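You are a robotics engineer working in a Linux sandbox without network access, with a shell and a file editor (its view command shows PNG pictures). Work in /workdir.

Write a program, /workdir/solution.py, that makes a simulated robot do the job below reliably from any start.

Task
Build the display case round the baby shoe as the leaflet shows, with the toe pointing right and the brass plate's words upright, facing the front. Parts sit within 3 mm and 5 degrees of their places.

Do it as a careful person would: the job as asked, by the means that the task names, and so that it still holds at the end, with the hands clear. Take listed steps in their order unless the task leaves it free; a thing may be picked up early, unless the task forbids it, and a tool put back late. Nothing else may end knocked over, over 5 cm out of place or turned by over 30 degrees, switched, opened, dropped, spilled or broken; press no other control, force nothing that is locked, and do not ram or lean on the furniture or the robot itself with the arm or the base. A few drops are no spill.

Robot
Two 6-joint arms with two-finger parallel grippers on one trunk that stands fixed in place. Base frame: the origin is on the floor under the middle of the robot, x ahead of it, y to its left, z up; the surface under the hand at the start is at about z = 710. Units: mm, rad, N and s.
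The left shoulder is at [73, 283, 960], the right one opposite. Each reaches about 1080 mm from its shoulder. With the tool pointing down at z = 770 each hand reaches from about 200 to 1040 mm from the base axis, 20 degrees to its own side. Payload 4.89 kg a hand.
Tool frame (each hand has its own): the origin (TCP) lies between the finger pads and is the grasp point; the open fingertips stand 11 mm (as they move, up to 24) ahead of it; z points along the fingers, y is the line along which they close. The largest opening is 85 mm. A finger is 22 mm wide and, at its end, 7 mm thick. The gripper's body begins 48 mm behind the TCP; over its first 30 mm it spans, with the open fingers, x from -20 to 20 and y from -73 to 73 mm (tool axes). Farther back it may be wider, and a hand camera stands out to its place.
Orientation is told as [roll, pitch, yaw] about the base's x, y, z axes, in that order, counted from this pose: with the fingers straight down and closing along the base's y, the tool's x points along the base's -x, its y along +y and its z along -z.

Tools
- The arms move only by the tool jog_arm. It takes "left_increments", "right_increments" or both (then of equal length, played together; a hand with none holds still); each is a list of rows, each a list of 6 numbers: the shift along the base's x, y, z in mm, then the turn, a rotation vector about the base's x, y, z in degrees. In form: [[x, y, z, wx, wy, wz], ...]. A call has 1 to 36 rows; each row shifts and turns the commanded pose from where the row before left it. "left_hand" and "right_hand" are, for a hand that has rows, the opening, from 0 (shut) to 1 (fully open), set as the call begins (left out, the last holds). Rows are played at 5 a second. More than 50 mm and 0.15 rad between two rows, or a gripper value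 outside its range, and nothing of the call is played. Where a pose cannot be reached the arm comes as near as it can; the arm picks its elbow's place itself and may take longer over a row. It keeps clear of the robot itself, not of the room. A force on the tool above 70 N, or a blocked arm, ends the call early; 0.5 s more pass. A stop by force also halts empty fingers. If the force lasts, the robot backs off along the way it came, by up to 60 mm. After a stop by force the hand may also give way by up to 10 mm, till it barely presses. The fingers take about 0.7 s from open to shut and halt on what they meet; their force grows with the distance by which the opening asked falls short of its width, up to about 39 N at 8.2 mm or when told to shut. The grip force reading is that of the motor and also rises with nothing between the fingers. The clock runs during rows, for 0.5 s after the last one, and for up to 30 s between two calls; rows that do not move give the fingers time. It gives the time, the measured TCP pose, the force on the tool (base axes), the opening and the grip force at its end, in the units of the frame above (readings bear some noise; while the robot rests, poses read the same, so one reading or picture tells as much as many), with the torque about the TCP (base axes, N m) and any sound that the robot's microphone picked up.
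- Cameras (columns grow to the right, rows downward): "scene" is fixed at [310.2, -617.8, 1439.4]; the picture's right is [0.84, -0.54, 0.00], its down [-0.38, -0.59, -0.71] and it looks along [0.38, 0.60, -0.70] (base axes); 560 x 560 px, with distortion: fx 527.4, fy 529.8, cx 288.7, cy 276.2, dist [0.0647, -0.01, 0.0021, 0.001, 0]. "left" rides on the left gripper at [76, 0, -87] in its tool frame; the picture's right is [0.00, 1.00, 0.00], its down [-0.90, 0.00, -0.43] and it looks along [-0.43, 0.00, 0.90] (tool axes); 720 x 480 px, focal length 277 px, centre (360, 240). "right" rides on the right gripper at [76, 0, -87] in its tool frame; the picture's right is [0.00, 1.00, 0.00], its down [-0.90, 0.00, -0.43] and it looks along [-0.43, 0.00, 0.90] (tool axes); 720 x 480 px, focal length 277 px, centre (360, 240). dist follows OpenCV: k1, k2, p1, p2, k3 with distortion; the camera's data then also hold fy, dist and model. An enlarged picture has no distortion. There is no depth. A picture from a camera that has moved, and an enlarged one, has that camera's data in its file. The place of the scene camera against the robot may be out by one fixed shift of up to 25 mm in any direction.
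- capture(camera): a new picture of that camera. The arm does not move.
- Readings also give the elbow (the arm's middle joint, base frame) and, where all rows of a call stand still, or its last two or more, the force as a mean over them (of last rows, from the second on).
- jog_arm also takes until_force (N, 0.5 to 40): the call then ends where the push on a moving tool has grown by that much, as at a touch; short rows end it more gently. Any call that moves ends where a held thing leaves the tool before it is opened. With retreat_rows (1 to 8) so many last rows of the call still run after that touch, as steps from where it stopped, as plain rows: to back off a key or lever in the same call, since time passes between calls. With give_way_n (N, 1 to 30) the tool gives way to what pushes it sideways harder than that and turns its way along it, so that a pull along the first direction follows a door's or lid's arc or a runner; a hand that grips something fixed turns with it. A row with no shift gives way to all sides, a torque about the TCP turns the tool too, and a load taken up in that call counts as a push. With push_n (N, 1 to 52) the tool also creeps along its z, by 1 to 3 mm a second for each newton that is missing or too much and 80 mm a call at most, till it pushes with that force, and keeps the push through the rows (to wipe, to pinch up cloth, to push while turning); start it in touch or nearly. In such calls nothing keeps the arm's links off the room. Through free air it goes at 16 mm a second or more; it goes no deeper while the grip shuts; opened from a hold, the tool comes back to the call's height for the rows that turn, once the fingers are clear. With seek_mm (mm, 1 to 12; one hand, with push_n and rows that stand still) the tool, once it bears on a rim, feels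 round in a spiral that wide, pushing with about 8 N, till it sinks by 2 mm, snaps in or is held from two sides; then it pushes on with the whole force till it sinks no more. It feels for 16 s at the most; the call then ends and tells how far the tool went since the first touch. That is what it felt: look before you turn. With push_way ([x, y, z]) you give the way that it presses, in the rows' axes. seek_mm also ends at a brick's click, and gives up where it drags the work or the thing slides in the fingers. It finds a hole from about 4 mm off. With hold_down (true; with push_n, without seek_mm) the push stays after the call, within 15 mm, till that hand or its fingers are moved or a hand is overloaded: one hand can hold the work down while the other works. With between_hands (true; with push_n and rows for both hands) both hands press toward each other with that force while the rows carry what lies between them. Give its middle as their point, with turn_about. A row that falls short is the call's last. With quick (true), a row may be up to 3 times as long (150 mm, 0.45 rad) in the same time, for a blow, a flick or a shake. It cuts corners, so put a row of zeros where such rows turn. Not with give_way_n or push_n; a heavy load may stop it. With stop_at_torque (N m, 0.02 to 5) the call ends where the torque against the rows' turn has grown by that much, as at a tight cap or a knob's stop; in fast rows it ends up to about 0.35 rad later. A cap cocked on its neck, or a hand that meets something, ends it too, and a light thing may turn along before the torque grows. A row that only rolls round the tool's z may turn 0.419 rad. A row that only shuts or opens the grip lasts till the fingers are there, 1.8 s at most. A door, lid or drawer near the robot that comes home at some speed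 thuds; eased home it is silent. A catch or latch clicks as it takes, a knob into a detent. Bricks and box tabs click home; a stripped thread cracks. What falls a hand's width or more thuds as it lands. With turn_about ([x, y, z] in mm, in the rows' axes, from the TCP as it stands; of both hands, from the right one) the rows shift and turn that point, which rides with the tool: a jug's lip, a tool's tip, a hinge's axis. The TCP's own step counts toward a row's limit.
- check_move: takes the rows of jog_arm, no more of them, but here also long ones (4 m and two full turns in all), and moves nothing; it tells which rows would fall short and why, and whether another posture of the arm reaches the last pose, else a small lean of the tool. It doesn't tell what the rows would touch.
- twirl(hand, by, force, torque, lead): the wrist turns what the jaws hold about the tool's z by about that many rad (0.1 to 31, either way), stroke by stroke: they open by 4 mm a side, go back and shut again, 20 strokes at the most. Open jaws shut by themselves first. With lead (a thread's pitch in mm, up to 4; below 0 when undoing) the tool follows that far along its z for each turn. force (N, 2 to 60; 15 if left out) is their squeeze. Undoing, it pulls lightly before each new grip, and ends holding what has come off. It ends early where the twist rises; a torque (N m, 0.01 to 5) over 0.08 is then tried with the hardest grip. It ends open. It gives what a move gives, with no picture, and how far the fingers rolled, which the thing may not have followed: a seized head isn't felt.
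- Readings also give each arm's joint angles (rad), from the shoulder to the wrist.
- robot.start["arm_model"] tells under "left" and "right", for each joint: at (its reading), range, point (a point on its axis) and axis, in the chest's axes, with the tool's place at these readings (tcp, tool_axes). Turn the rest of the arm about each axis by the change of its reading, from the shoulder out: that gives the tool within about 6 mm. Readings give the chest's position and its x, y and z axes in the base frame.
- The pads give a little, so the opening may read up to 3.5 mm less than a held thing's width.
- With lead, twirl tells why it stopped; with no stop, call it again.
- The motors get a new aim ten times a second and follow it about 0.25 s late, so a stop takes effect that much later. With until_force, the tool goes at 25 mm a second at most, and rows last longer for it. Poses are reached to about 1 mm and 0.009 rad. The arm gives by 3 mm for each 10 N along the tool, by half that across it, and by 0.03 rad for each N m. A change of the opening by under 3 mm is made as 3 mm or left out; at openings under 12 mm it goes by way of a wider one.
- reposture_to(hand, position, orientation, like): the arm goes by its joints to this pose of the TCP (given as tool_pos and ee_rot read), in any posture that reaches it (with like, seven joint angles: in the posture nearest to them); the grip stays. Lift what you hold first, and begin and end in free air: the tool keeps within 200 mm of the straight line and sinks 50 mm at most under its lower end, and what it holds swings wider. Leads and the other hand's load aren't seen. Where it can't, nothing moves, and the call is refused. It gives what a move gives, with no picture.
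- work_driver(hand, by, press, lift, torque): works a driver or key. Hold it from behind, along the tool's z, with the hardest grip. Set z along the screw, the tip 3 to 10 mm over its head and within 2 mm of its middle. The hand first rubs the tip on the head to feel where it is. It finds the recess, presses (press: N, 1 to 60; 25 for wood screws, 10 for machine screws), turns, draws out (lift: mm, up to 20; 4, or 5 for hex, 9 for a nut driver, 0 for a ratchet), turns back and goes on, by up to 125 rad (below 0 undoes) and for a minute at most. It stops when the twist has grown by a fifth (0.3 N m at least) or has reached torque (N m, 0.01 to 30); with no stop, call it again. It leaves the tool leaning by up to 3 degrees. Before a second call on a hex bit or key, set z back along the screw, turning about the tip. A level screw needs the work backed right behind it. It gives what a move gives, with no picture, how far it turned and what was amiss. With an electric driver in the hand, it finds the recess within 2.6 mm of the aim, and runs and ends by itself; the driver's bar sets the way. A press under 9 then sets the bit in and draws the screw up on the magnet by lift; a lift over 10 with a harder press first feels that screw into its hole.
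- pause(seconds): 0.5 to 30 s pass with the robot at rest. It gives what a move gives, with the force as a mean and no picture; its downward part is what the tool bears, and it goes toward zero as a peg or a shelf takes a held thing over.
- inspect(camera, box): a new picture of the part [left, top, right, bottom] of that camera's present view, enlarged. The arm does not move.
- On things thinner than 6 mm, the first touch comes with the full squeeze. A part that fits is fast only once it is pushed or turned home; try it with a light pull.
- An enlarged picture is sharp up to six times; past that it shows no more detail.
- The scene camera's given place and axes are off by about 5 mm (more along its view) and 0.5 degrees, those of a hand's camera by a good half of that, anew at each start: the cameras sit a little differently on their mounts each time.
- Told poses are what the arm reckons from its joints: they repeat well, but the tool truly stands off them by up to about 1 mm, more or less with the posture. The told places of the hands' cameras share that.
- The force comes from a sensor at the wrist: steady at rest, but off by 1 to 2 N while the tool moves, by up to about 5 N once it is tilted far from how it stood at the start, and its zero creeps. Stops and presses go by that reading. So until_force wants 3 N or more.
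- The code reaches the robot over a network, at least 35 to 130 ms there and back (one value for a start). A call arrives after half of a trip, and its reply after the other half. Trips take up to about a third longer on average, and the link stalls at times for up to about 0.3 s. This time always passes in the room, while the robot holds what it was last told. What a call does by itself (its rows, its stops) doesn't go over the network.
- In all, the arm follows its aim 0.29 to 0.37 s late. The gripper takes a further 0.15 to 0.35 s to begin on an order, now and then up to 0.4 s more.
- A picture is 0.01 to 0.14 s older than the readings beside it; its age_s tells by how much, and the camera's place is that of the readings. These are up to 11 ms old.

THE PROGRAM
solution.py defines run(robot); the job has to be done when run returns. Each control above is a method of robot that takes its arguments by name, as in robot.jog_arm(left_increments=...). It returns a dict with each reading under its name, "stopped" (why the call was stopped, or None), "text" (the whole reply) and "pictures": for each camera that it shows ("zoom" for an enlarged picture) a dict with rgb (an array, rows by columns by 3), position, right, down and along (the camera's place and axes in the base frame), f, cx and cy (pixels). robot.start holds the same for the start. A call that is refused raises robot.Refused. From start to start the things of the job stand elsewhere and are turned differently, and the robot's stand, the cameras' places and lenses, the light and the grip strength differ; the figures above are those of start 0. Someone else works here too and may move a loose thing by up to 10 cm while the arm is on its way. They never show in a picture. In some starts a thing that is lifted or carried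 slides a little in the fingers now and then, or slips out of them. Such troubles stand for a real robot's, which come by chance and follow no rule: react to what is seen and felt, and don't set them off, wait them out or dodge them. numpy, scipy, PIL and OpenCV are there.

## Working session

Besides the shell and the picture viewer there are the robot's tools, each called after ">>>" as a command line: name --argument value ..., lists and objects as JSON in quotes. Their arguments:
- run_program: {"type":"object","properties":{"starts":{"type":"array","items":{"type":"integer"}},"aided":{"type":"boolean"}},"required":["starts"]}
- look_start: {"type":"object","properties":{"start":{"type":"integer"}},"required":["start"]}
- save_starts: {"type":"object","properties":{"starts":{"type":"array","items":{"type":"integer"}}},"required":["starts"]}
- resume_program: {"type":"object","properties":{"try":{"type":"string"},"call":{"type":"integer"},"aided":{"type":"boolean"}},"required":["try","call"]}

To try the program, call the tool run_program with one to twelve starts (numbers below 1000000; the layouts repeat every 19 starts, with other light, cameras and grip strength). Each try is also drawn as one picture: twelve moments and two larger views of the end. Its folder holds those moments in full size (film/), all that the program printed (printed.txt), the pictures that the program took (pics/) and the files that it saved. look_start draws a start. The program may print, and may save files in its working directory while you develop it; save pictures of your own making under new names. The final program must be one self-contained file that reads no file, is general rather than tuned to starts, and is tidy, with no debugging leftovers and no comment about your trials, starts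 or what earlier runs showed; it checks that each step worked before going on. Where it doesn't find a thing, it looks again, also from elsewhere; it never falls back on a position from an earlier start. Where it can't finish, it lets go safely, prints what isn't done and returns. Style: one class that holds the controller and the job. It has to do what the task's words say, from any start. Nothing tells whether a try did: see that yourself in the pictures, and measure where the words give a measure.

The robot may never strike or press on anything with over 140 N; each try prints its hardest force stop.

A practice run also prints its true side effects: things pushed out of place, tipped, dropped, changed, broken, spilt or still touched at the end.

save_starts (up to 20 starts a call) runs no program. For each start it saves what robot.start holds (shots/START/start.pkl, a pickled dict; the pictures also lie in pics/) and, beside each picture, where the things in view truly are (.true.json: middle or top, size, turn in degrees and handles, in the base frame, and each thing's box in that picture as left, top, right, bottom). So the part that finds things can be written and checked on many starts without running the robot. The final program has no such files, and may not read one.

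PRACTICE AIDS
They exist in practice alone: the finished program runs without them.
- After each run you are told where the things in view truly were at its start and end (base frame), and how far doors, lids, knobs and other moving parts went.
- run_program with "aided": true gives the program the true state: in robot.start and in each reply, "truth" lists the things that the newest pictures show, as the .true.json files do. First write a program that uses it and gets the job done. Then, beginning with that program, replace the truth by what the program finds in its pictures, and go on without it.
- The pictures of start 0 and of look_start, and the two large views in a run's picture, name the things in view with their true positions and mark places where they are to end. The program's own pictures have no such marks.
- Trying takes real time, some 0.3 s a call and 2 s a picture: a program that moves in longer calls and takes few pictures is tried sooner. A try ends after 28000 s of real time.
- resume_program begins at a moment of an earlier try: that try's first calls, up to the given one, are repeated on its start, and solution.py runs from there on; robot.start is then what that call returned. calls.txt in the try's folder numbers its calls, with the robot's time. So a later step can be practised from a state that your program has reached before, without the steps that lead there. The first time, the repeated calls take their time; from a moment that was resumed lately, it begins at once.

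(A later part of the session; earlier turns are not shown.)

View /workdir/dev/a.png

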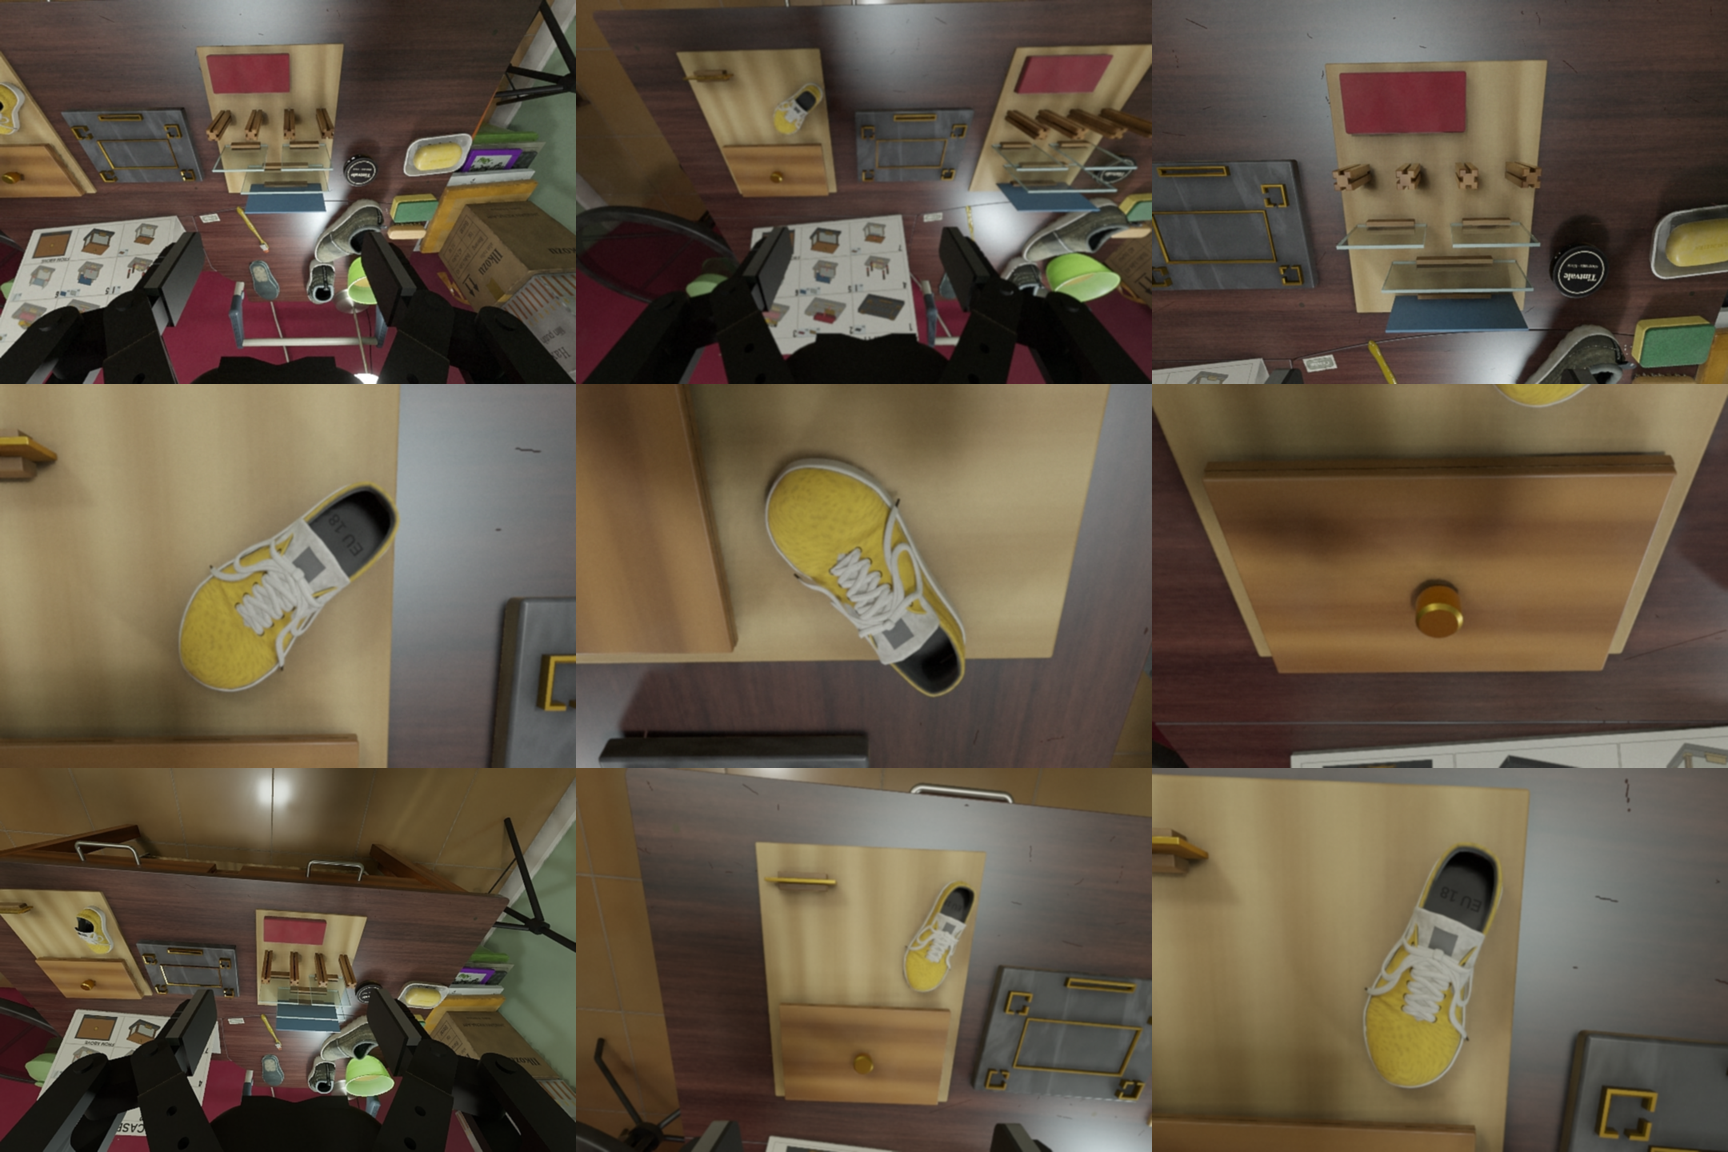

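```bash
cd /workdir; ls; ls dev src runs; wc -l src/* dev/*.py; cat src/00_head.py src/10_geometry.py src/20_shapes.py
```

```text
dev
pics
runs
shots
solution.py
src
start0
dev:
X_left0.pkl
a.png
b.png
c.png
collect.py
core.py
d.png
d2.py
d3.py
d4.py
d_plinth.py
kin.py
lib.py
m_left_0.png
m_left_1.png
m_right_0.png
m_right_1.png
m_scene_0.png
m_scene_1.png
mont.py
tr.py
util.py

runs:
002_start0
003_start0
005_start0
006_start0
007_start0
008_start1
008_start3
008_start6
008_start8
009_start12
009_start3
009_start6
009_start8

src:
00_head.py
10_geometry.py
20_shapes.py
30_vision.py
40_base.py
   19 src/00_head.py
   74 src/10_geometry.py
   71 src/20_shapes.py
  109 src/30_vision.py
  112 src/40_base.py
   33 dev/collect.py
   49 dev/core.py
   56 dev/d2.py
   34 dev/d3.py
   29 dev/d4.py
   40 dev/d_plinth.py
   32 dev/kin.py
   53 dev/lib.py
   12 dev/mont.py
   17 dev/tr.py
   27 dev/util.py
  767 total
"""Builds the display case round the baby shoe."""
from collections import namedtuple

import cv2
import numpy as np
from numpy.linalg import inv, norm
from scipy.ndimage import gaussian_filter1d, uniform_filter1d
from scipy.optimize import least_squares
from scipy.spatial.transform import Rotation

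SIDE = {"left": 1, "right": -1}
FULL_OPENING = 85.0
ARM_STRETCH, WRIST_OFFSET, WRIST_LINK, WRIST_TO_TCP = 805.0, 127.0, 100.0, 242.0
TABLE_HEIGHT = 710.0

Shape = namedtuple("Shape", "points ways solids")
View = namedtuple("View", "image pose f centre screens")
Fit = namedtuple("Fit", "pose support count")

# ---------------------------------------------------------------- geometry

def frame(pos=(0, 0, 0), yaw=0.0, pitch=0.0, roll=0.0):
    """A 4x4 pose; the angles are degrees about the fixed x, y and z axes."""
    pose = np.eye(4)
    pose[:3, :3] = Rotation.from_euler("xyz", [roll, pitch, yaw], degrees=True).as_matrix()
    pose[:3, 3] = pos
    return pose


def nudge(delta):
    """The pose of a shift (mm) and a rotation vector (rad)."""
    pose = np.eye(4)
    pose[:3, :3] = Rotation.from_rotvec(delta[3:]).as_matrix()
    pose[:3, 3] = delta[:3]
    return pose


def delta_of(pose):
    return np.r_[pose[:3, 3], Rotation.from_matrix(pose[:3, :3]).as_rotvec()]


def apply(pose, points):
    return np.asarray(points, float) @ pose[:3, :3].T + pose[:3, 3]


def shifted(pose, shift):
    return frame(shift) @ pose


def yaw_of(pose):
    return np.degrees(np.arctan2(pose[1, 0], pose[0, 0]))


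def tilt_of(pose):
    return np.degrees(np.arccos(np.clip(pose[2, 2], -1, 1)))


def wrap(angle, period=360.0):
    return (angle + period / 2) % period - period / 2


def path_edges(corners, z, closed=True):
    """The edges along a list of (x, y) corners at one height."""
    points = [(x, y, z) for x, y in corners]
    return list(zip(points, points[1:] + points[:1] if closed else points[1:]))


def rectangle(hx, hy, x=0.0, y=0.0):
    return [(x - hx, y - hy), (x + hx, y - hy), (x + hx, y + hy), (x - hx, y + hy)]


def uprights(corners, z0, z1):
    return [((x, y, z0), (x, y, z1)) for x, y in corners]


def solid(hx, hy, z0, z1, x=0.0, y=0.0):
    return (x - hx, y - hy, z0), (x + hx, y + hy, z1)


def block_edges(hx, hy, z0, z1):
    corners = rectangle(hx, hy)
    return path_edges(corners, z0) + path_edges(corners, z1) + uprights(corners, z0, z1)


def make_shape(edges, solids, spacing, fine=None):
    """Sample points along the edges (short ones more finely), with the boxes that can hide them."""
    points, ways = [], []
    for a, b in np.array(edges, float):
        length = norm(b - a)
        count = max(1, round(length / (fine if fine and length < 8 else spacing)))
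        points += [a + (b - a) * (k + 0.5) / count for k in range(count)]
        ways += [(b - a) / length] * count
    return Shape(np.array(points), np.array(ways), np.array(solids, float).reshape(-1, 2, 3))
# ---------------------------------------------------------------- the kit
# A part's frame has its origin in the middle of its underside, x from front to back and z up.
# The plinth's origin is the middle of the case, on top of the stone. Lengths are in mm.

BOARD_HEIGHT, PLINTH_HEIGHT, PAD_HEIGHT, POST_HEIGHT = 8.0, 24.0, 18.0, 100.0
SOCKET_X, SOCKET_Y, SLOT_X, PLINTH_FRONT = 50.0, 88.0, -78.0, -88.0


def plinth_shape():
    """The brass fittings: four sockets, the frame for the pad and the slot for the plate."""
    outer, mouth, inner, gap = 12.45, 10.53, 9.35, 2.8
    edges, solids = [], [solid(80, 112, -PLINTH_HEIGHT, 0, -8)]
    for sx, sy in rectangle(1, 1):
        def placed(corners):
            return [(sx * (SOCKET_X + x), sy * (SOCKET_Y + y)) for x, y in corners]
        for r, z in ((outer, 0), (outer, 9.9), (mouth, 9.9), (inner, 8.6), (inner, 0)):
            edges += path_edges(placed([(-r, gap), (-r, r), (r, r), (r, -r), (gap, -r)]), z, False)
            edges += path_edges(placed([(-r, -gap), (-r, -r), (-gap, -r)]), z, False)
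        for r, top in ((mouth, 9.9), (inner, 8.6)):
            for wall in (((r, -outer), (outer, outer)), ((-outer, r), (outer, outer)),
                         ((-outer, gap), (-r, outer)), ((-outer, -outer), (-r, -gap)),
                         ((gap, -outer), (outer, -r)), ((-outer, -outer), (-gap, -r))):
                ends = np.array(placed(wall))
                solids.append(((*ends.min(0), 0), (*ends.max(0), top)))
    for x, hx, hy, top in ((0, 32.78, 70.78, 4.9), (SLOT_X, 5.05, 38.75, 8.9)):
        for inset, z in ((0, 0), (0, top), (1.63, top), (3.12, top - 1.6), (3.12, 0)):
            edges += path_edges(rectangle(hx - inset, hy - inset, x), z)
        for wall, z in ((1.63, top), (3.12, top - 1.6)):
            for side in (-1, 1):
                solids += [solid(wall / 2, hy, 0, z, x + side * (hx - wall / 2)),
                           solid(hx, wall / 2, 0, z, x, side * (hy - wall / 2))]
    return make_shape(edges, solids, 3.0)


def post_shape():
    """A square post with a groove in each side; the grooves flare out at the top."""
    core, groove, mouth, crown, half, shoulder = 5.03, 1.83, 3.03, 8.03, 9.0, POST_HEIGHT - 2
    edges, solids = [], [solid(core, core, 0, POST_HEIGHT)]
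    for sx, sy in rectangle(1, 1):
        rib = [(sx * x, sy * y) for x, y in
               ((core, groove), (half, groove), (half, half), (groove, half), (groove, core))]
        top = [(sx * x, sy * y) for x, y in
               ((core, 0), (core, mouth), (crown, mouth), (crown, crown), (mouth, crown), (mouth, core), (0, core))]
        edges += path_edges(top, POST_HEIGHT, False) + path_edges(rib, shoulder, False) + path_edges(rib, 0, False)
        edges += uprights(rib[1:4], 0, shoulder)
        for low, high, z in ((groove, half, shoulder), (mouth, crown, POST_HEIGHT)):
            solids.append(solid((high - low) / 2, (high - low) / 2, 0, z, sx * (high + low) / 2, sy * (high + low) / 2))
    return make_shape(edges, solids, 4.0, 1.5)


def block_shape(hx, hy, height, spacing):
    return make_shape(block_edges(hx, hy, 0, height), [solid(hx, hy, 0, height)], spacing, 0.75)


def fingertip_lead(opening):
    """How far the fingertips stand ahead of the grasp point."""
    return np.sqrt(57.5 ** 2 - (opening / 2 - 5.7) ** 2) - 33.0


def hand_solids(opening):
    """Boxes round the gripper and its camera. The hand's frame has z toward the wrist and
    y along the jaws' travel; the camera is on its -x side."""
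    half, tip = opening / 2, -fingertip_lead(opening)
    solids = [solid(20, 38, 60, 90), solid(38, 38, 85, 240), solid(12, 18, 85, 135, 47), solid(20, 18, 90, 128, -86)]
    for depth, inner, outer, z0, z1 in ((11, half, half + 8, tip, tip + 20),
                                        (11.5, half, half + 14, tip + 20, tip + 40),
                                        (13.5, half, half + 31, tip + 40, tip + 62),
                                        (11, half + 15, max(68, half + 31), tip + 55, 95),
                                        (19.5, min(half, 7), half + 14, tip + 42, 85)):
        solids += [solid(depth, (outer - inner) / 2, z0, z1, 0, side * (outer + inner) / 2) for side in (-1, 1)]
    return np.array(solids, float)
```

```bash
cd /workdir; cat src/30_vision.py src/40_base.py
```

```text
# ---------------------------------------------------------------- vision

def project(view, points):
    """Pixel indices and depths of points given in the view's frame of reference."""
    local = apply(inv(view.pose), points)
    depth = np.maximum(local[..., 2], 1e-3)
    return view.centre + view.f * local[..., :2] / depth[..., None], depth


def lookup(image, pixels):
    flat = pixels.reshape(pixels.shape[0], -1, 2).astype(np.float32)
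    values = cv2.remap(image, flat, None, cv2.INTER_LINEAR, borderMode=cv2.BORDER_REPLICATE)
    return values.reshape(pixels.shape[:-1] + image.shape[2:])


def hidden(eye, points, pose, solids, margin):
    """Which points lie behind the boxes (grown by the margin) as seen from the eye."""
    if not len(solids):
        return np.zeros(len(points), bool)
    eye = apply(inv(pose), eye)
    rays = apply(inv(pose), points) - eye
    rays = np.where(np.abs(rays) < 1e-9, 1e-9, rays)[:, None]
    a, b = (solids[:, 0] - margin - eye) / rays, (solids[:, 1] + margin - eye) / rays
    enter, leave = np.minimum(a, b).max(2), np.maximum(a, b).min(2)
    return ((enter < leave) & (enter < 1) & (leave > 0)).any(1)


def visible(view, shape, pose, others=()):
    points = apply(pose, shape.points)
    pixels, depth = project(view, points)
    seen = (depth > 15) & ((pixels > 6) & (pixels < np.array(view.image.shape[1::-1]) - 7)).all(1)
    eye = view.pose[:3, 3]
    seen &= ~hidden(eye, points, pose, shape.solids, -0.04)
    for other_pose, solids in [*view.screens, *others]:
        seen &= ~hidden(eye, points, other_pose, solids, 0.4)
    return seen


def edge_profiles(view, shape, pose, seen, reach):
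    """Edge strength across each visible edge point, in half pixels out to the reach,
    and how far each point moves across its edge for a small change of the pose."""
    local, ways = shape.points[seen], shape.ways[seen]
    pixels, _ = project(view, apply(pose, local))
    along = project(view, apply(pose, local + 0.5 * ways))[0] - pixels
    along /= np.maximum(norm(along, axis=1, keepdims=True), 1e-9)
    across = along[:, ::-1] * [-1, 1]
    steps = np.array([0.1, 0.1, 0.1, 1e-3, 1e-3, 1e-3])
    slopes = np.stack([((project(view, apply(pose @ nudge(d), local))[0] - pixels) * across).sum(1)
                       for d in np.diag(steps)], 1) / steps
    offsets = np.arange(-2 * reach - 2, 2 * reach + 3) / 2
    line = pixels[:, None] + offsets[:, None] * across[:, None]
    colours = np.mean([lookup(view.image, line + k * along[:, None]) for k in (-3, -1.5, 0, 1.5, 3)], 0)
    light = uniform_filter1d(colours.mean(2), 17, axis=1)[:, 2:-2] + 25
    return norm(colours[:, 4:] - colours[:, :-4], axis=2) / light, slopes


def sweep(views, shape, pose, spans, others=()):
    """The pose on a grid of small changes, spans = {axis: (half range, step)}, with the most edge."""
    axes = list(spans)
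    ticks = [np.arange(-round(half / step), round(half / step) + 1) * step for half, step in spans.values()]
    trials = np.zeros((np.prod([len(t) for t in ticks]), 6))
    trials[:, axes] = np.stack(np.meshgrid(*ticks, indexing="ij"), -1).reshape(len(trials), -1)
    score = np.zeros(len(trials))
    for view in views:
        seen = visible(view, shape, pose, others)
        if seen.sum() < 8:
            continue
        seen[np.flatnonzero(seen)[np.random.default_rng(0).permutation(seen.sum())[300:]]] = False
        _, slopes = edge_profiles(view, shape, pose, seen, 1)
        reach = int(min((np.abs(slopes[:, axes]) @ [half for half, _ in spans.values()]).max(), 400)) + 2
        strength, _ = edge_profiles(view, shape, pose, seen, reach)
        coarse = np.median(norm(slopes[:, axes] * [step for _, step in spans.values()], axis=1))
        strength = gaussian_filter1d(strength / (strength + 0.12), max(0.5, 0.6 * coarse), axis=1)
        rows = np.arange(len(strength))
        for k in range(0, len(trials), 4000):
            cells = np.rint(2 * (trials[k:k + 4000] @ slopes.T + reach)).astype(int)
            score[k:k + 4000] += strength[rows, np.clip(cells, 0, 4 * reach)].sum(1)
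    return pose @ nudge(trials[np.argmax(score)])


def refine(views, shape, pose, sigmas, others=(), prior=None, gates=(4, 3, 2, 1.5, 1.2, 1.2)):
    """Pull the shape's edges onto the pictures' edges. The sigmas (mm and rad, in the shape's axes)
    tell how far the pose may stray from the prior. Gives the pose and the share of edges found."""
    prior = pose if prior is None else prior
    stiffness = np.diag(1 / np.maximum(sigmas, 1e-6) ** 2)
    support, count = 0.0, 0
    for gate in gates:
        normal, pull = stiffness.copy(), -stiffness @ delta_of(inv(prior) @ pose)
        hits, count = 0, 0
        for view in views:
            seen = visible(view, shape, pose, others)
            if not seen.any():
                continue
            reach = int(2 * gate) + 2
            strength, slopes = edge_profiles(view, shape, pose, seen, reach)
            left, mid, right = strength[:, :-2], strength[:, 1:-1], strength[:, 2:]
            bend = np.minimum(left - 2 * mid + right, -1e-9)
            offsets = (np.arange(1, 4 * reach) + np.clip(0.5 * (left - right) / bend, -0.5, 0.5)) / 2 - reach
            merit = ((mid >= left) & (mid > right)) * mid ** 2 / (mid ** 2 + 0.08 ** 2)
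            merit = merit * np.exp(-0.5 * (offsets / gate) ** 2)
            best = np.arange(len(merit)), merit.argmax(1)
            weight, miss = merit[best] ** 2, offsets[best]
            normal += slopes.T * weight @ slopes
            pull += slopes.T * weight @ miss
            hits += (merit[best] > 0.25).sum()
            count += len(miss)
        pose = pose @ nudge(np.linalg.solve(normal, pull))
        support = hits / max(count, 1)
    return Fit(pose, support, count)
# ---------------------------------------------------------------- the job

class CaseBuilder:
    """Drives both arms and builds the case."""

    def __init__(self, robot):
        self.robot = robot
        self.reading = robot.start
        self.aim = {hand: self.read_pose(hand) for hand in SIDE}
        self.mounts = {hand: [] for hand in SIDE}
        self.lens_offset = {hand: np.eye(4) for hand in SIDE}
        self.lens = {hand: robot.start["pictures"][hand] for hand in SIDE}
        for hand in SIDE:
            self.note_camera(hand, self.lens[hand])

    # ------------------------------------------------------------ moving

    def read_pose(self, hand):
        roll, pitch, yaw = np.degrees(self.reading[f"{hand}_ee_rot"])
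        return frame(self.reading[f"{hand}_tool_pos"], yaw, pitch, roll)

    def opening(self, hand):
        return self.reading[f"{hand}_grip_width"]

    def play(self, hand, rows, **options):
        """Plays rows in as many calls as they need; tells whether all of them ran."""
        for k in range(0, len(rows), 36):
            self.reading = self.robot.jog_arm(**{f"{hand}_increments": rows[k:k + 36]}, **options)
            if self.reading["stopped"]:
                self.aim[hand][:3, 3] = self.reading[f"{hand}_tool_pos"]
                return False
        return True

    def move(self, hand, *goals, pace=40.0, opening=None, **options):
        """Moves through the goals at the pace (mm a row) and lets the arm settle."""
        rows, pose = [], self.aim[hand]
        for goal in goals:
            start, end = (np.r_[p[:3, 3], Rotation.from_matrix(p[:3, :3]).as_euler("xyz", degrees=True)[::-1]]
                          for p in (pose, goal))
            count = int(np.ceil(max(1, norm((end - start)[:3]) / pace, np.abs(end - start)[3:].sum() / 7.5)))
            for values in np.linspace(start, end, count + 1)[1:]:
                step = frame(values[:3], *values[3:])
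                turn = Rotation.from_matrix(step[:3, :3] @ pose[:3, :3].T).as_rotvec(degrees=True)
                rows.append([*map(float, step[:3, 3] - pose[:3, 3]), *map(float, turn)])
                pose = step
        if opening is not None:
            options[f"{hand}_hand"] = float(np.clip(opening / FULL_OPENING, 0, 1))
        self.aim[hand] = pose.copy()
        return self.play(hand, rows + [[0.0] * 6] * 2, **options)

    def set_jaws(self, hand, opening):
        self.play(hand, [[0.0] * 6] * 5, **{f"{hand}_hand": float(np.clip(opening / FULL_OPENING, 0, 1))})
        return self.opening(hand)

    def stretch(self, hand, pose):
        """The distance from shoulder to wrist that a pose of the hand calls for."""
        shoulder = np.add(self.robot.start["chest position"], self.robot.start["arm_model"][hand]["point"][0])
        wrist = apply(pose, [0, 0, WRIST_TO_TCP]) - shoulder
        heading = np.arctan2(wrist[1], wrist[0]) + SIDE[hand] * np.arcsin(min(1, WRIST_OFFSET / norm(wrist[:2])))
        sideways = np.array([-np.sin(heading), np.cos(heading), 0])
        link = np.cross(sideways, pose[:3, 2])
        return norm(wrist - WRIST_LINK * link / norm(link) + SIDE[hand] * WRIST_OFFSET * sideways)

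    def in_reach(self, hand, pose):
        return self.stretch(hand, pose) <= ARM_STRETCH

    # ------------------------------------------------------------ looking

    def note_camera(self, hand, picture):
        """Gives the camera's told pose, and notes how it sits on the hand."""
        pose = frame(picture["position"])
        pose[:3, :3] = Rotation.from_matrix(np.stack([picture[k] for k in ("right", "down", "along")], 1)).as_matrix()
        if len(self.mounts[hand]) < 8:
            self.mounts[hand].append(inv(self.read_pose(hand)) @ pose)
        return pose

    def mount(self, hand):
        """The camera's true pose in the hand's frame."""
        first = self.mounts[hand][0]
        return first @ nudge(np.mean([delta_of(inv(first) @ m) for m in self.mounts[hand]], 0)) @ self.lens_offset[hand]

    def hand_pose(self, hand, view):
        """The hand's pose by a picture's data, which are finer than the readings."""
        return view.pose @ inv(self.mount(hand))

    def look(self, hand, points=None, margin=12):
        """A picture from the hand's camera, enlarged on the points if any are given."""
        if points is None:
            picture = self.robot.capture(camera=hand)["pictures"][hand]
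        else:
            lens = self.lens[hand]
            size = np.array(lens["rgb"].shape[1::-1])
            whole = View(None, self.read_pose(hand) @ self.mount(hand), lens["f"], np.array([lens["cx"], lens["cy"]]), ())
            pixels = np.clip(project(whole, points)[0], 0, size)
            low, high = pixels.min(0) - margin, pixels.max(0) + margin
            span = np.ceil(size / 3 * np.clip(((high - low) / size * 3).max(), 0.5, 3) / [3, 2]) * [3, 2]
            span = np.minimum(span, size)
            corner = np.clip(np.rint((low + high - span) / 2), 0, size - span)
            picture = self.robot.inspect(camera=hand, box=[int(v) for v in (*corner, *(corner + span))])["pictures"]["zoom"]
        pose = self.note_camera(hand, picture) @ self.lens_offset[hand]
        image = cv2.GaussianBlur(picture["rgb"].astype(np.float32), (0, 0), 0.7)
        screens = [(pose @ inv(self.mount(hand)), np.delete(hand_solids(self.opening(hand)), 3, 0))]
        return View(image, pose, picture["f"], np.array([picture["cx"], picture["cy"]]) - 0.5, screens)

    def vantage(self, hand, point, distance, yaw=0.0, pitch=0.0):
        """A pose in reach that shows the point clear of the fingers, leaning the hand back if need be."""
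        for lean in np.arange(0, 45, 3):
            pose = frame((0, 0, 0), yaw, pitch - lean)
            pose[:3, 3] = point - apply(pose @ self.mount(hand), distance * np.array([0, -0.26, 0.966]))
            if self.in_reach(hand, pose):
                break
        return pose
```

```bash
cd /workdir; cat dev/core.py dev/util.py dev/collect.py dev/kin.py dev/mont.py
```

```text
import glob,sys
sys.path.insert(0,'/workdir/dev')
from util import load, Image, pickle, json
for _f in sorted(glob.glob('/workdir/src/[0-3]*.py')): exec(compile(open(_f).read(),_f,'exec'))
def mkview(pic,X=np.eye(4),screens=()):
    T=np.eye(4); T[:3,:3]=Rotation.from_matrix(np.stack([pic['right'],pic['down'],pic['along']],1)).as_matrix(); T[:3,3]=pic['position']
    return View(cv2.GaussianBlur(pic['rgb'].astype(np.float32),(0,0),0.7),T@X,pic['f'],np.array([pic['cx'],pic['cy']])-0.5,list(screens))
def draw(view,items,scale=2,gain=1.3):
    im=cv2.resize(np.clip(view.image*gain,0,255).astype(np.uint8),None,fx=scale,fy=scale,interpolation=cv2.INTER_CUBIC)
    for it in items:
        shape,pose=it[:2]; others=it[2] if len(it)>2 else ()
        s=visible(view,shape,pose,others); px,_=project(view,apply(pose,shape.points[s]))
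        for u,v in (px+0.5)*scale-0.5: cv2.circle(im,(int(round(u*8)),int(round(v*8))),9,(0,255,255),-1,cv2.LINE_AA,3)
    return im
def show(ims,cols,out='/workdir/dev/a.png'):
    h=max(i.shape[0] for i in ims); w=max(i.shape[1] for i in ims)
    M=np.zeros((h*((len(ims)+cols-1)//cols),w*cols,3),np.uint8)
    for k,i in enumerate(ims): M[k//cols*h:k//cols*h+i.shape[0],k%cols*w:k%cols*w+i.shape[1]]=i
    Image.fromarray(M).save(out)
def fitdims(build,dims,free,views,poses,sig,iters=6,gate=(3,2.5,2,1.5,1.2,1.2)):
    """joint refinement of dimensions and per-view poses"""
    dims=dict(dims); poses=list(poses)
    for g in gate:
        shape=build(**dims); A=[];b=[]
        n=len(free)+6*len(views)
        for k,(v,T) in enumerate(zip(views,poses)):
            seen=visible(v,shape,T); reach=int(2*g)+2
            st,J=edge_profiles(v,shape,T,seen,reach)
            l,m,r=st[:,:-2],st[:,1:-1],st[:,2:]
            off=(np.arange(1,4*reach)+np.clip(.5*(l-r)/np.minimum(l-2*m+r,-1e-9),-.5,.5))/2-reach
            me=((m>=l)&(m>r))*m**2/(m**2+.08**2)*np.exp(-.5*(off/g)**2)
            be=np.arange(len(me)),me.argmax(1); w=me[be]; miss=off[be]
            px=project(v,apply(T,shape.points[seen]))[0]; al=project(v,apply(T,shape.points[seen]+.5*shape.ways[seen]))[0]-px; al/=np.linalg.norm(al,axis=1,keepdims=True); ac=al[:,::-1]*[-1,1]
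            row=np.zeros((len(w),n))
            for j,f in enumerate(free):
                d=dict(dims); d[f]+=1e-6; s2=build(**d)
                if len(s2.points)!=len(shape.points): d[f]-=2e-6; s2=build(**d); sg=-1
                else: sg=1
                row[:,j]=sg*((project(v,apply(T,s2.points[seen]))[0]-px)*ac).sum(1)/1e-6
            row[:,len(free)+6*k:len(free)+6*k+6]=J
            A.append(row*w[:,None]); b.append(miss*w)
        A=np.vstack(A); b=np.concatenate(b)
        N=A.T@A+np.diag(np.r_[[0.3]*len(free),np.tile(1/np.maximum(sig,1e-6)**2,len(views))])
        x=np.linalg.solve(N,A.T@b)
        for j,f in enumerate(free): dims[f]+=x[j]
        poses=[T@nudge(x[len(free)+6*k:len(free)+6*k+6]) for k,T in enumerate(poses)]
    sd=np.sqrt(np.diag(inv(N)))
    print(' '.join(f'{f}={dims[f]:.2f}({sd[j]*.5:.2f})' for j,f in enumerate(free)))
    return dims,poses
import numpy as np, pickle, json, cv2
from PIL import Image
from scipy.spatial.transform import Rotation as Rot
def load(path):
    import os
    if os.path.exists(path+'.pkl'): d=pickle.load(open(path+'.pkl','rb'))
    else: d=json.load(open(path+'.json'))
    d['rgb']=np.array(Image.open(path+'.png').convert('RGB'))
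    for k in ('position','right','down','along'): d[k]=np.array(d[k],float)
    return d
def proj(pic,P):
    d=np.asarray(P,float)-pic['position']; z=d@pic['along']
    return np.stack([pic['cx']+pic['f']*(d@pic['right'])/z,pic['cy']+pic['f']*(d@pic['down'])/z],-1)
def ortho(pic,c,yaw,z,hx,hy,s):
    """rows: +x up, cols: -y right"""
    xs=np.arange(hx,-hx,-1/s); ys=np.arange(hy,-hy,-1/s)
    X,Y=np.meshgrid(xs,ys,indexing='ij'); a=np.radians(yaw)
    P=np.stack([c[0]+X*np.cos(a)-Y*np.sin(a),c[1]+X*np.sin(a)+Y*np.cos(a),0*X+z],-1)
    uv=proj(pic,P).astype(np.float32)
    return cv2.remap(pic['rgb'],uv[...,0],uv[...,1],cv2.INTER_CUBIC)
def grid(im,hx,hy,s,step=5):
    im=im.copy()
    for x in np.arange(-hx//step*step+step,hx,step):
        r=int((hx-x)*s); cv2.line(im,(0,r),(12,r),(0,255,255),1); cv2.putText(im,str(int(x)),(14,r+4),0,0.4,(0,255,255))
    for y in np.arange(-hy//step*step+step,hy,step):
        c=int((hy-y)*s); cv2.line(im,(c,0),(c,12),(0,255,255),1); cv2.putText(im,str(int(y)),(c-8,24),0,0.4,(0,255,255))
    return im

import pickle
from PIL import Image
np.set_printoptions(suppress=True,linewidth=200)
def run(robot):
    b=CaseBuilder(robot); T={}
    def note(r):
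        tt=r['truth']; tt=tt['things'] if isinstance(tt,dict) else tt
        for t in tt:
            if 'foot_top_z' in t: T[t['name']]=frame([*t['centre'][:2],t['foot_top_z'][0]],t['yaw']+90)
    def save(v,name,h):
        Image.fromarray(np.clip(v.image+.5,0,255).astype(np.uint8)).save(name+'.png'); pickle.dump((v.pose,v.f,v.centre,v.screens),open(name+'.pkl','wb'))
    note(robot.start)
    for h in SIDE:
        b.move(h,frame([620,SIDE[h]*200,1080],0,-12),opening=85); save(b.look(h),'survey_'+h,h); note(robot.capture(camera=h))
    b.move('left',frame([400,520,1000]))
    sh=plinth_shape(); h='right'; W=T['stone plinth']@frame([8,0,24]); obs=[]
    for k,(yaw,pit,d) in enumerate([(0,-25,300),(0,0,290),(45,0,300),(90,0,290),(80,-25,300)]):
        b.move(h,b.vantage(h,apply(W,[-10,0,0]),d,yaw,pit)); v=b.look(h,apply(W,sh.points))
        f=refine([v],sh,sweep([v],sh,W,{0:(9,.7),1:(9,.7),2:(6,1.5),5:(.02,.007)}),np.array([5,5,5,.02,.02,.02])); obs.append((v.pose,f.pose)); print(f[1:],end=' ')
    r=least_squares(lambda x:np.concatenate([delta_of(inv(frame(x[6:9],x[9]))@C@nudge(x[:6])@inv(C)@P)*[1,1,1,300,300,300] for C,P in obs]),np.r_[np.zeros(6),W[:3,3],yaw_of(W)])
    print('\n',np.round(r.x,3),np.round(np.abs(r.fun).max(),2),np.round(W[:3,3],1)); b.lens_offset[h]=nudge(r.x[:6])
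    c=(T['case lid'][:3,3]+T['brass plate'][:3,3])/2+[0,30,0]
    b.move(h,b.vantage(h,c,430,0,0)); save(b.look(h,c+np.array([[x,y,0] for x in(-200,200) for y in(-200,200)])),'lidboard',h)
    box=np.array([[x,y,z] for x in(-30,30) for y in(-62,62) for z in (0,50)])
    S=T['baby shoe']
    for k,(yaw,pit) in enumerate([(0,10),(0,-25),(90,-15),(-70,-10)]):
        b.move(h,b.vantage(h,apply(S,[0,0,20]),270,yaw,pit)); save(b.look(h,apply(S,box)),f'shoe{k}',h)
    L=T['case lid']
    for k,(yaw,pit) in enumerate([(0,-30),(70,-20)]):
        b.move(h,b.vantage(h,apply(L,[0,0,10]),290,yaw,pit)); save(b.look(h,apply(L,box*[2.2,1.7,.7])),f'lid{k}',h)
    b.move(h,frame([400,-520,1000])); h='left'; c=T['pane board'][:3,3]+[0,0,50]
    b.move(h,b.vantage(h,c,420,0,0)); save(b.look(h,c+np.array([[x,y,0] for x in(-190,190) for y in(-190,190)])),'paneboard',h)
import numpy as np, json, pickle
from scipy.spatial.transform import Rotation as Rot
R0=np.diag([-1.,1.,-1.])
def truth(i):
    T={}
    for cam in ['scene','left','right']:
        for t in json.load(open(f'/workdir/shots/{i}/pics/000_{cam}.true.json'))['things']:
            T[(t['name'],tuple(t['centre']))]=t
    D={}
    for k in sorted(T): D.setdefault(k[0],[]).append(T[k])
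    return D
def ext(h,p,Rt):
    """shoulder-to-wrist1 distance (max 817) for both wrist branches"""
    s=1 if h=='left' else -1
    b=np.array([60,420*s,960.])
    z=Rt[:,2]; w=np.array(p)-242*z-b
    r=np.hypot(w[0],w[1]); a=np.arctan2(w[1],w[0])+s*np.arcsin(127/r)
    u=np.array([np.cos(a),np.sin(a),0]); n=np.array([-u[1],u[0],0])
    x5=np.cross(z,n); x5/=np.linalg.norm(x5)
    w1=w-100*x5+s*127*n
    return np.linalg.norm(w1), np.degrees(np.arccos(z@n))
def tool(yaw,pitch): return Rot.from_euler('xyz',[0,pitch,yaw],degrees=True).as_matrix()@R0
if __name__=='__main__':
    print(ext('left',[656.7,341.4,1060.2],R0), np.linalg.norm([545-60,458.6-420,342.2]))
    for i in range(19):
        D=truth(i); pl=D['stone plinth'][0]; c=np.array(pl['centre'][:2]); a=pl['yaw']+90
        Rz=Rot.from_euler('z',a,degrees=True).as_matrix()[:2,:2]
        def P(x,y,z): return list(c+Rz@[x,y])+[z]
        def e(h,p,yaw,pit): return int(ext(h,p,tool(yaw+a,pit))[0])
        print(i,c,a,'post FR',[e('left',P(62,-88,830),0,p) for p in (0,-20,-35,-50)],'R',e('right',P(62,88,830),0,0),
          '| back',[e('left',P(62,0,930),-90,p) for p in (0,-20,-35,-50)],'R',[e('right',P(62,0,930),90,p) for p in (0,-35,-50)],
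          '| pad',e('left',P(12,0,760),-90,0),e('left',P(12,0,760),-90,-35),'| lid',e('right',P(12,0,880),0,0),e('right',P(12,0,880),0,-30))
import sys
from PIL import Image
def mont(files,cols,out,rot=0,scale=1):
    ims=[Image.open(f).convert('RGB') for f in files]
    if rot: ims=[i.rotate(rot) for i in ims]
    if scale!=1: ims=[i.resize((int(i.width*scale),int(i.height*scale)),Image.LANCZOS) for i in ims]
    w=max(i.width for i in ims);h=max(i.height for i in ims)
    M=Image.new('RGB',(w*cols,h*((len(ims)+cols-1)//cols)))
    for i,im in enumerate(ims): M.paste(im,((i%cols)*w,(i//cols)*h))
    M.save(out)
if __name__=='__main__':
    mont(sys.argv[5:],int(sys.argv[2]),sys.argv[1],int(sys.argv[3]),float(sys.argv[4]))
```

```bash
cd /workdir; ls runs/003_start0 runs/009_start3 runs/009_start3/pics | head -120; cat shots/0/pics/000_scene.true.json | head -c 5000
```

```text
runs/003_start0:
calls.txt
film
film.png
leafz00.pkl
leafz00.png
leafz01.pkl
leafz01.png
leafz02.pkl
leafz02.png
leafz10.pkl
leafz10.png
leafz11.pkl
leafz11.png
leafz12.pkl
leafz12.png
leafz20.pkl
leafz20.png
leafz21.pkl
leafz21.png
leafz22.pkl
leafz22.png
lid_b.pkl
lid_b.png
lidboard.pkl
lidboard.png
lidboard_b.pkl
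lidboard_b.png
pane.pkl
pane.png
paneboard.pkl
paneboard.png
paneboard_b.pkl
paneboard_b.png
pics
pl0.pkl
pl0.png
pl1.pkl
pl1.png
pl2.pkl
pl2.png
pl3.pkl
pl3.png
pl4.pkl
pl4.png
plate.pkl
plate.png
plate_b.pkl
plate_b.png
plb0.pkl
plb0.png
plb1.pkl
plb1.png
plinth.pkl
plinth.png
plinth_b.pkl
plinth_b.png
post.pkl
post.png
post_b.pkl
post_b.png
printed.txt
shoe.pkl
shoe.png
shoe_b.pkl
shoe_b.png
solution.py

runs/009_start3:
calls.txt
film
film.png
lid0.pkl
lid0.png
lid1.pkl
lid1.png
lidboard.pkl
lidboard.png
paneboard.pkl
paneboard.png
pics
printed.txt
shoe0.pkl
shoe0.png
shoe1.pkl
shoe1.png
shoe2.pkl
shoe2.png
shoe3.pkl
shoe3.png
solution.py
survey_left.pkl
survey_left.png
survey_right.pkl
survey_right.png

runs/009_start3/pics:
000_left.json
000_left.png
000_right.json
000_right.png
000_scene.json
000_scene.png
002_left.json
002_left.png
003_left.json
003_left.png
005_right.json
005_right.png
006_right.json
006_right.png
010_zoom.json
010_zoom.png
012_zoom.json
012_zoom.png
015_zoom.json
015_zoom.png
018_zoom.json
018_zoom.png
020_zoom.json
{"time_s": 0.0, "things": [{"name": "stone plinth", "centre": [769.0, 0.0, 727.0], "size": [224.0, 160.0, 34.0], "yaw": -89.0, "tilt": 0, "foot_top_z": [710.0, 744.0], "box": [257, 212, 387, 313]}, {"name": "felt pad", "centre": [586.0, 251.0, 727.0], "size": [134.0, 58.0, 18.0], "yaw": -89.0, "tilt": 0, "foot_top_z": [718.0, 736.0], "box": [157, 198, 209, 246]}, {"name": "baby shoe", "centre": [595.0, -200.0, 743.0], "size": [120.0, 53.0, 50.0], "yaw": 103.0, "tilt": 0, "foot_top_z": [718.0, 768.0], "box": [271, 342, 332, 394]}, {"name": "corner post", "centre": [653.0, 377.0, 768.0], "size": [18.0, 18.0, 100.0], "yaw": -89.0, "tilt": 0, "foot_top_z": [718.0, 818.0], "box": [176, 146, 192, 189]}, {"name": "corner post", "centre": [654.0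, 317.0, 768.0], "size": [18.0, 18.0, 100.0], "yaw": -89.0, "tilt": 0, "foot_top_z": [718.0, 818.0], "box": [188, 158, 204, 202]}, {"name": "corner post", "centre": [655.0, 257.0, 768.0], "size": [18.0, 18.0, 100.0], "yaw": -89.0, "tilt": 0, "foot_top_z": [718.0, 818.0], "box": [200, 171, 216, 216]}, {"name": "corner post", "centre": [656.0, 197.0, 768.0], "size": [18.0, 18.0, 100.0], "yaw": -89.0, "tilt": 0, "foot_top_z": [718.0, 818.0], "box": [214, 185, 229, 230]}, {"name": "back panel", "centre": [820.0, 310.0, 767.0], "size": [165.0, 3.0, 99.0], "yaw": -89.0, "tilt": 0, "foot_top_z": [718.0, 817.0], "box": [245, 135, 282, 195]}, {"name": "long pane", "centre": [770.0, 309.0, 767.0], "size": [165.0, 3.0, 99.0], "yaw": -89.0, "tilt": 0, "foot_top_z": [718.0, 817.0], "box": [227, 157, 264, 203]}, {"name": "short pane", "centre": [719.0, 348.0, 767.0], "size": [89.0, 3.0, 99.0], "yaw": -89.0, "tilt": 0, "foot_top_z": [718.0, 817.0], "box": [205, 142, 228, 193]}, {"name": "short pane", "centre": [721.0, 228.0, 767.0], "size": [89.0, 3.0, 99.0], "yaw": -89.0, "tilt": 0, "foot_top_z": [718.0, 817.0], "box": [229, 162, 255, 220]}, {"name": "case lid", "centre": [762.0, -261.0, 741.0], "size": [205.0, 129.0, 37.0], "yaw": -80.0, "tilt": 0, "foot_top_z": [723.0, 760.0], "box": [333, 293, 481, 414]}, {"name": "brass plate", "centre": [581.0, -363.0, 734.0], "size": [70.0, 3.0, 32.0], "yaw": -80.0, "tilt": 0, "foot_top_z": [718.0, 750.0], "box": [338, 426, 377, 472]}, {"name": "pane board", "centre": [695.0, 288.0, 722.0], "size": [240.0, 300.0, 24.0], "yaw": -89.0, "tilt": 0, "foot_top_z": [710.0, 734.0], "box": [138, 159, 304, 257]}, {"name": "black tin lid", "centre": [782.0, 477.0, 727.0], "size": [76.0, 74.0, 11.0], "yaw": -100.0, "tilt": 0, "foot_top_z": [721.0, 732.0], "box":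 [201, 142, 210, 157]}, {"name": "black polish tin", "centre": [782.0, 477.0, 719.0], "size": [72.0, 72.0, 19.0], "yaw": -100.0, "tilt": 0, "foot_top_z": [710.0, 729.0]}]}
```

View /workdir/start0/pics/000_scene.png

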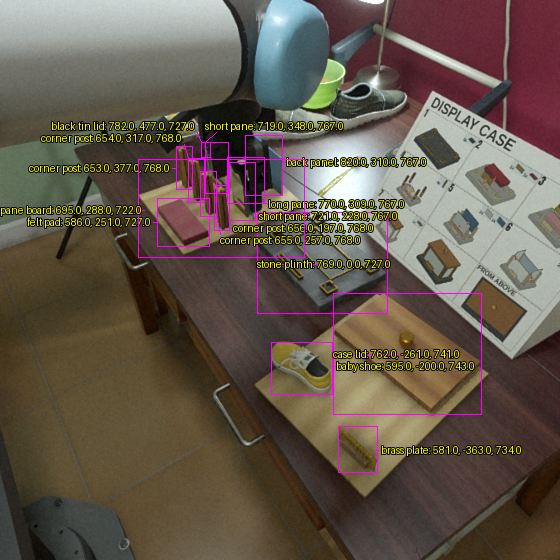

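```bash
cd /workdir; python dev/mont.py dev/a.png 3 180 0.72 runs/003_start0/leafz{22,12,02,21,11,01,20,10,00}.png; python dev/mont.py dev/b.png 2 0 1 runs/009_start3/survey_left.png runs/009_start3/survey_right.png runs/009_start8/survey_left.png runs/009_start8/survey_right.png; python dev/mont.py dev/c.png 2 0 1 runs/009_start3/shoe{0,1,2,3}.png
```

```text
(no output)
```

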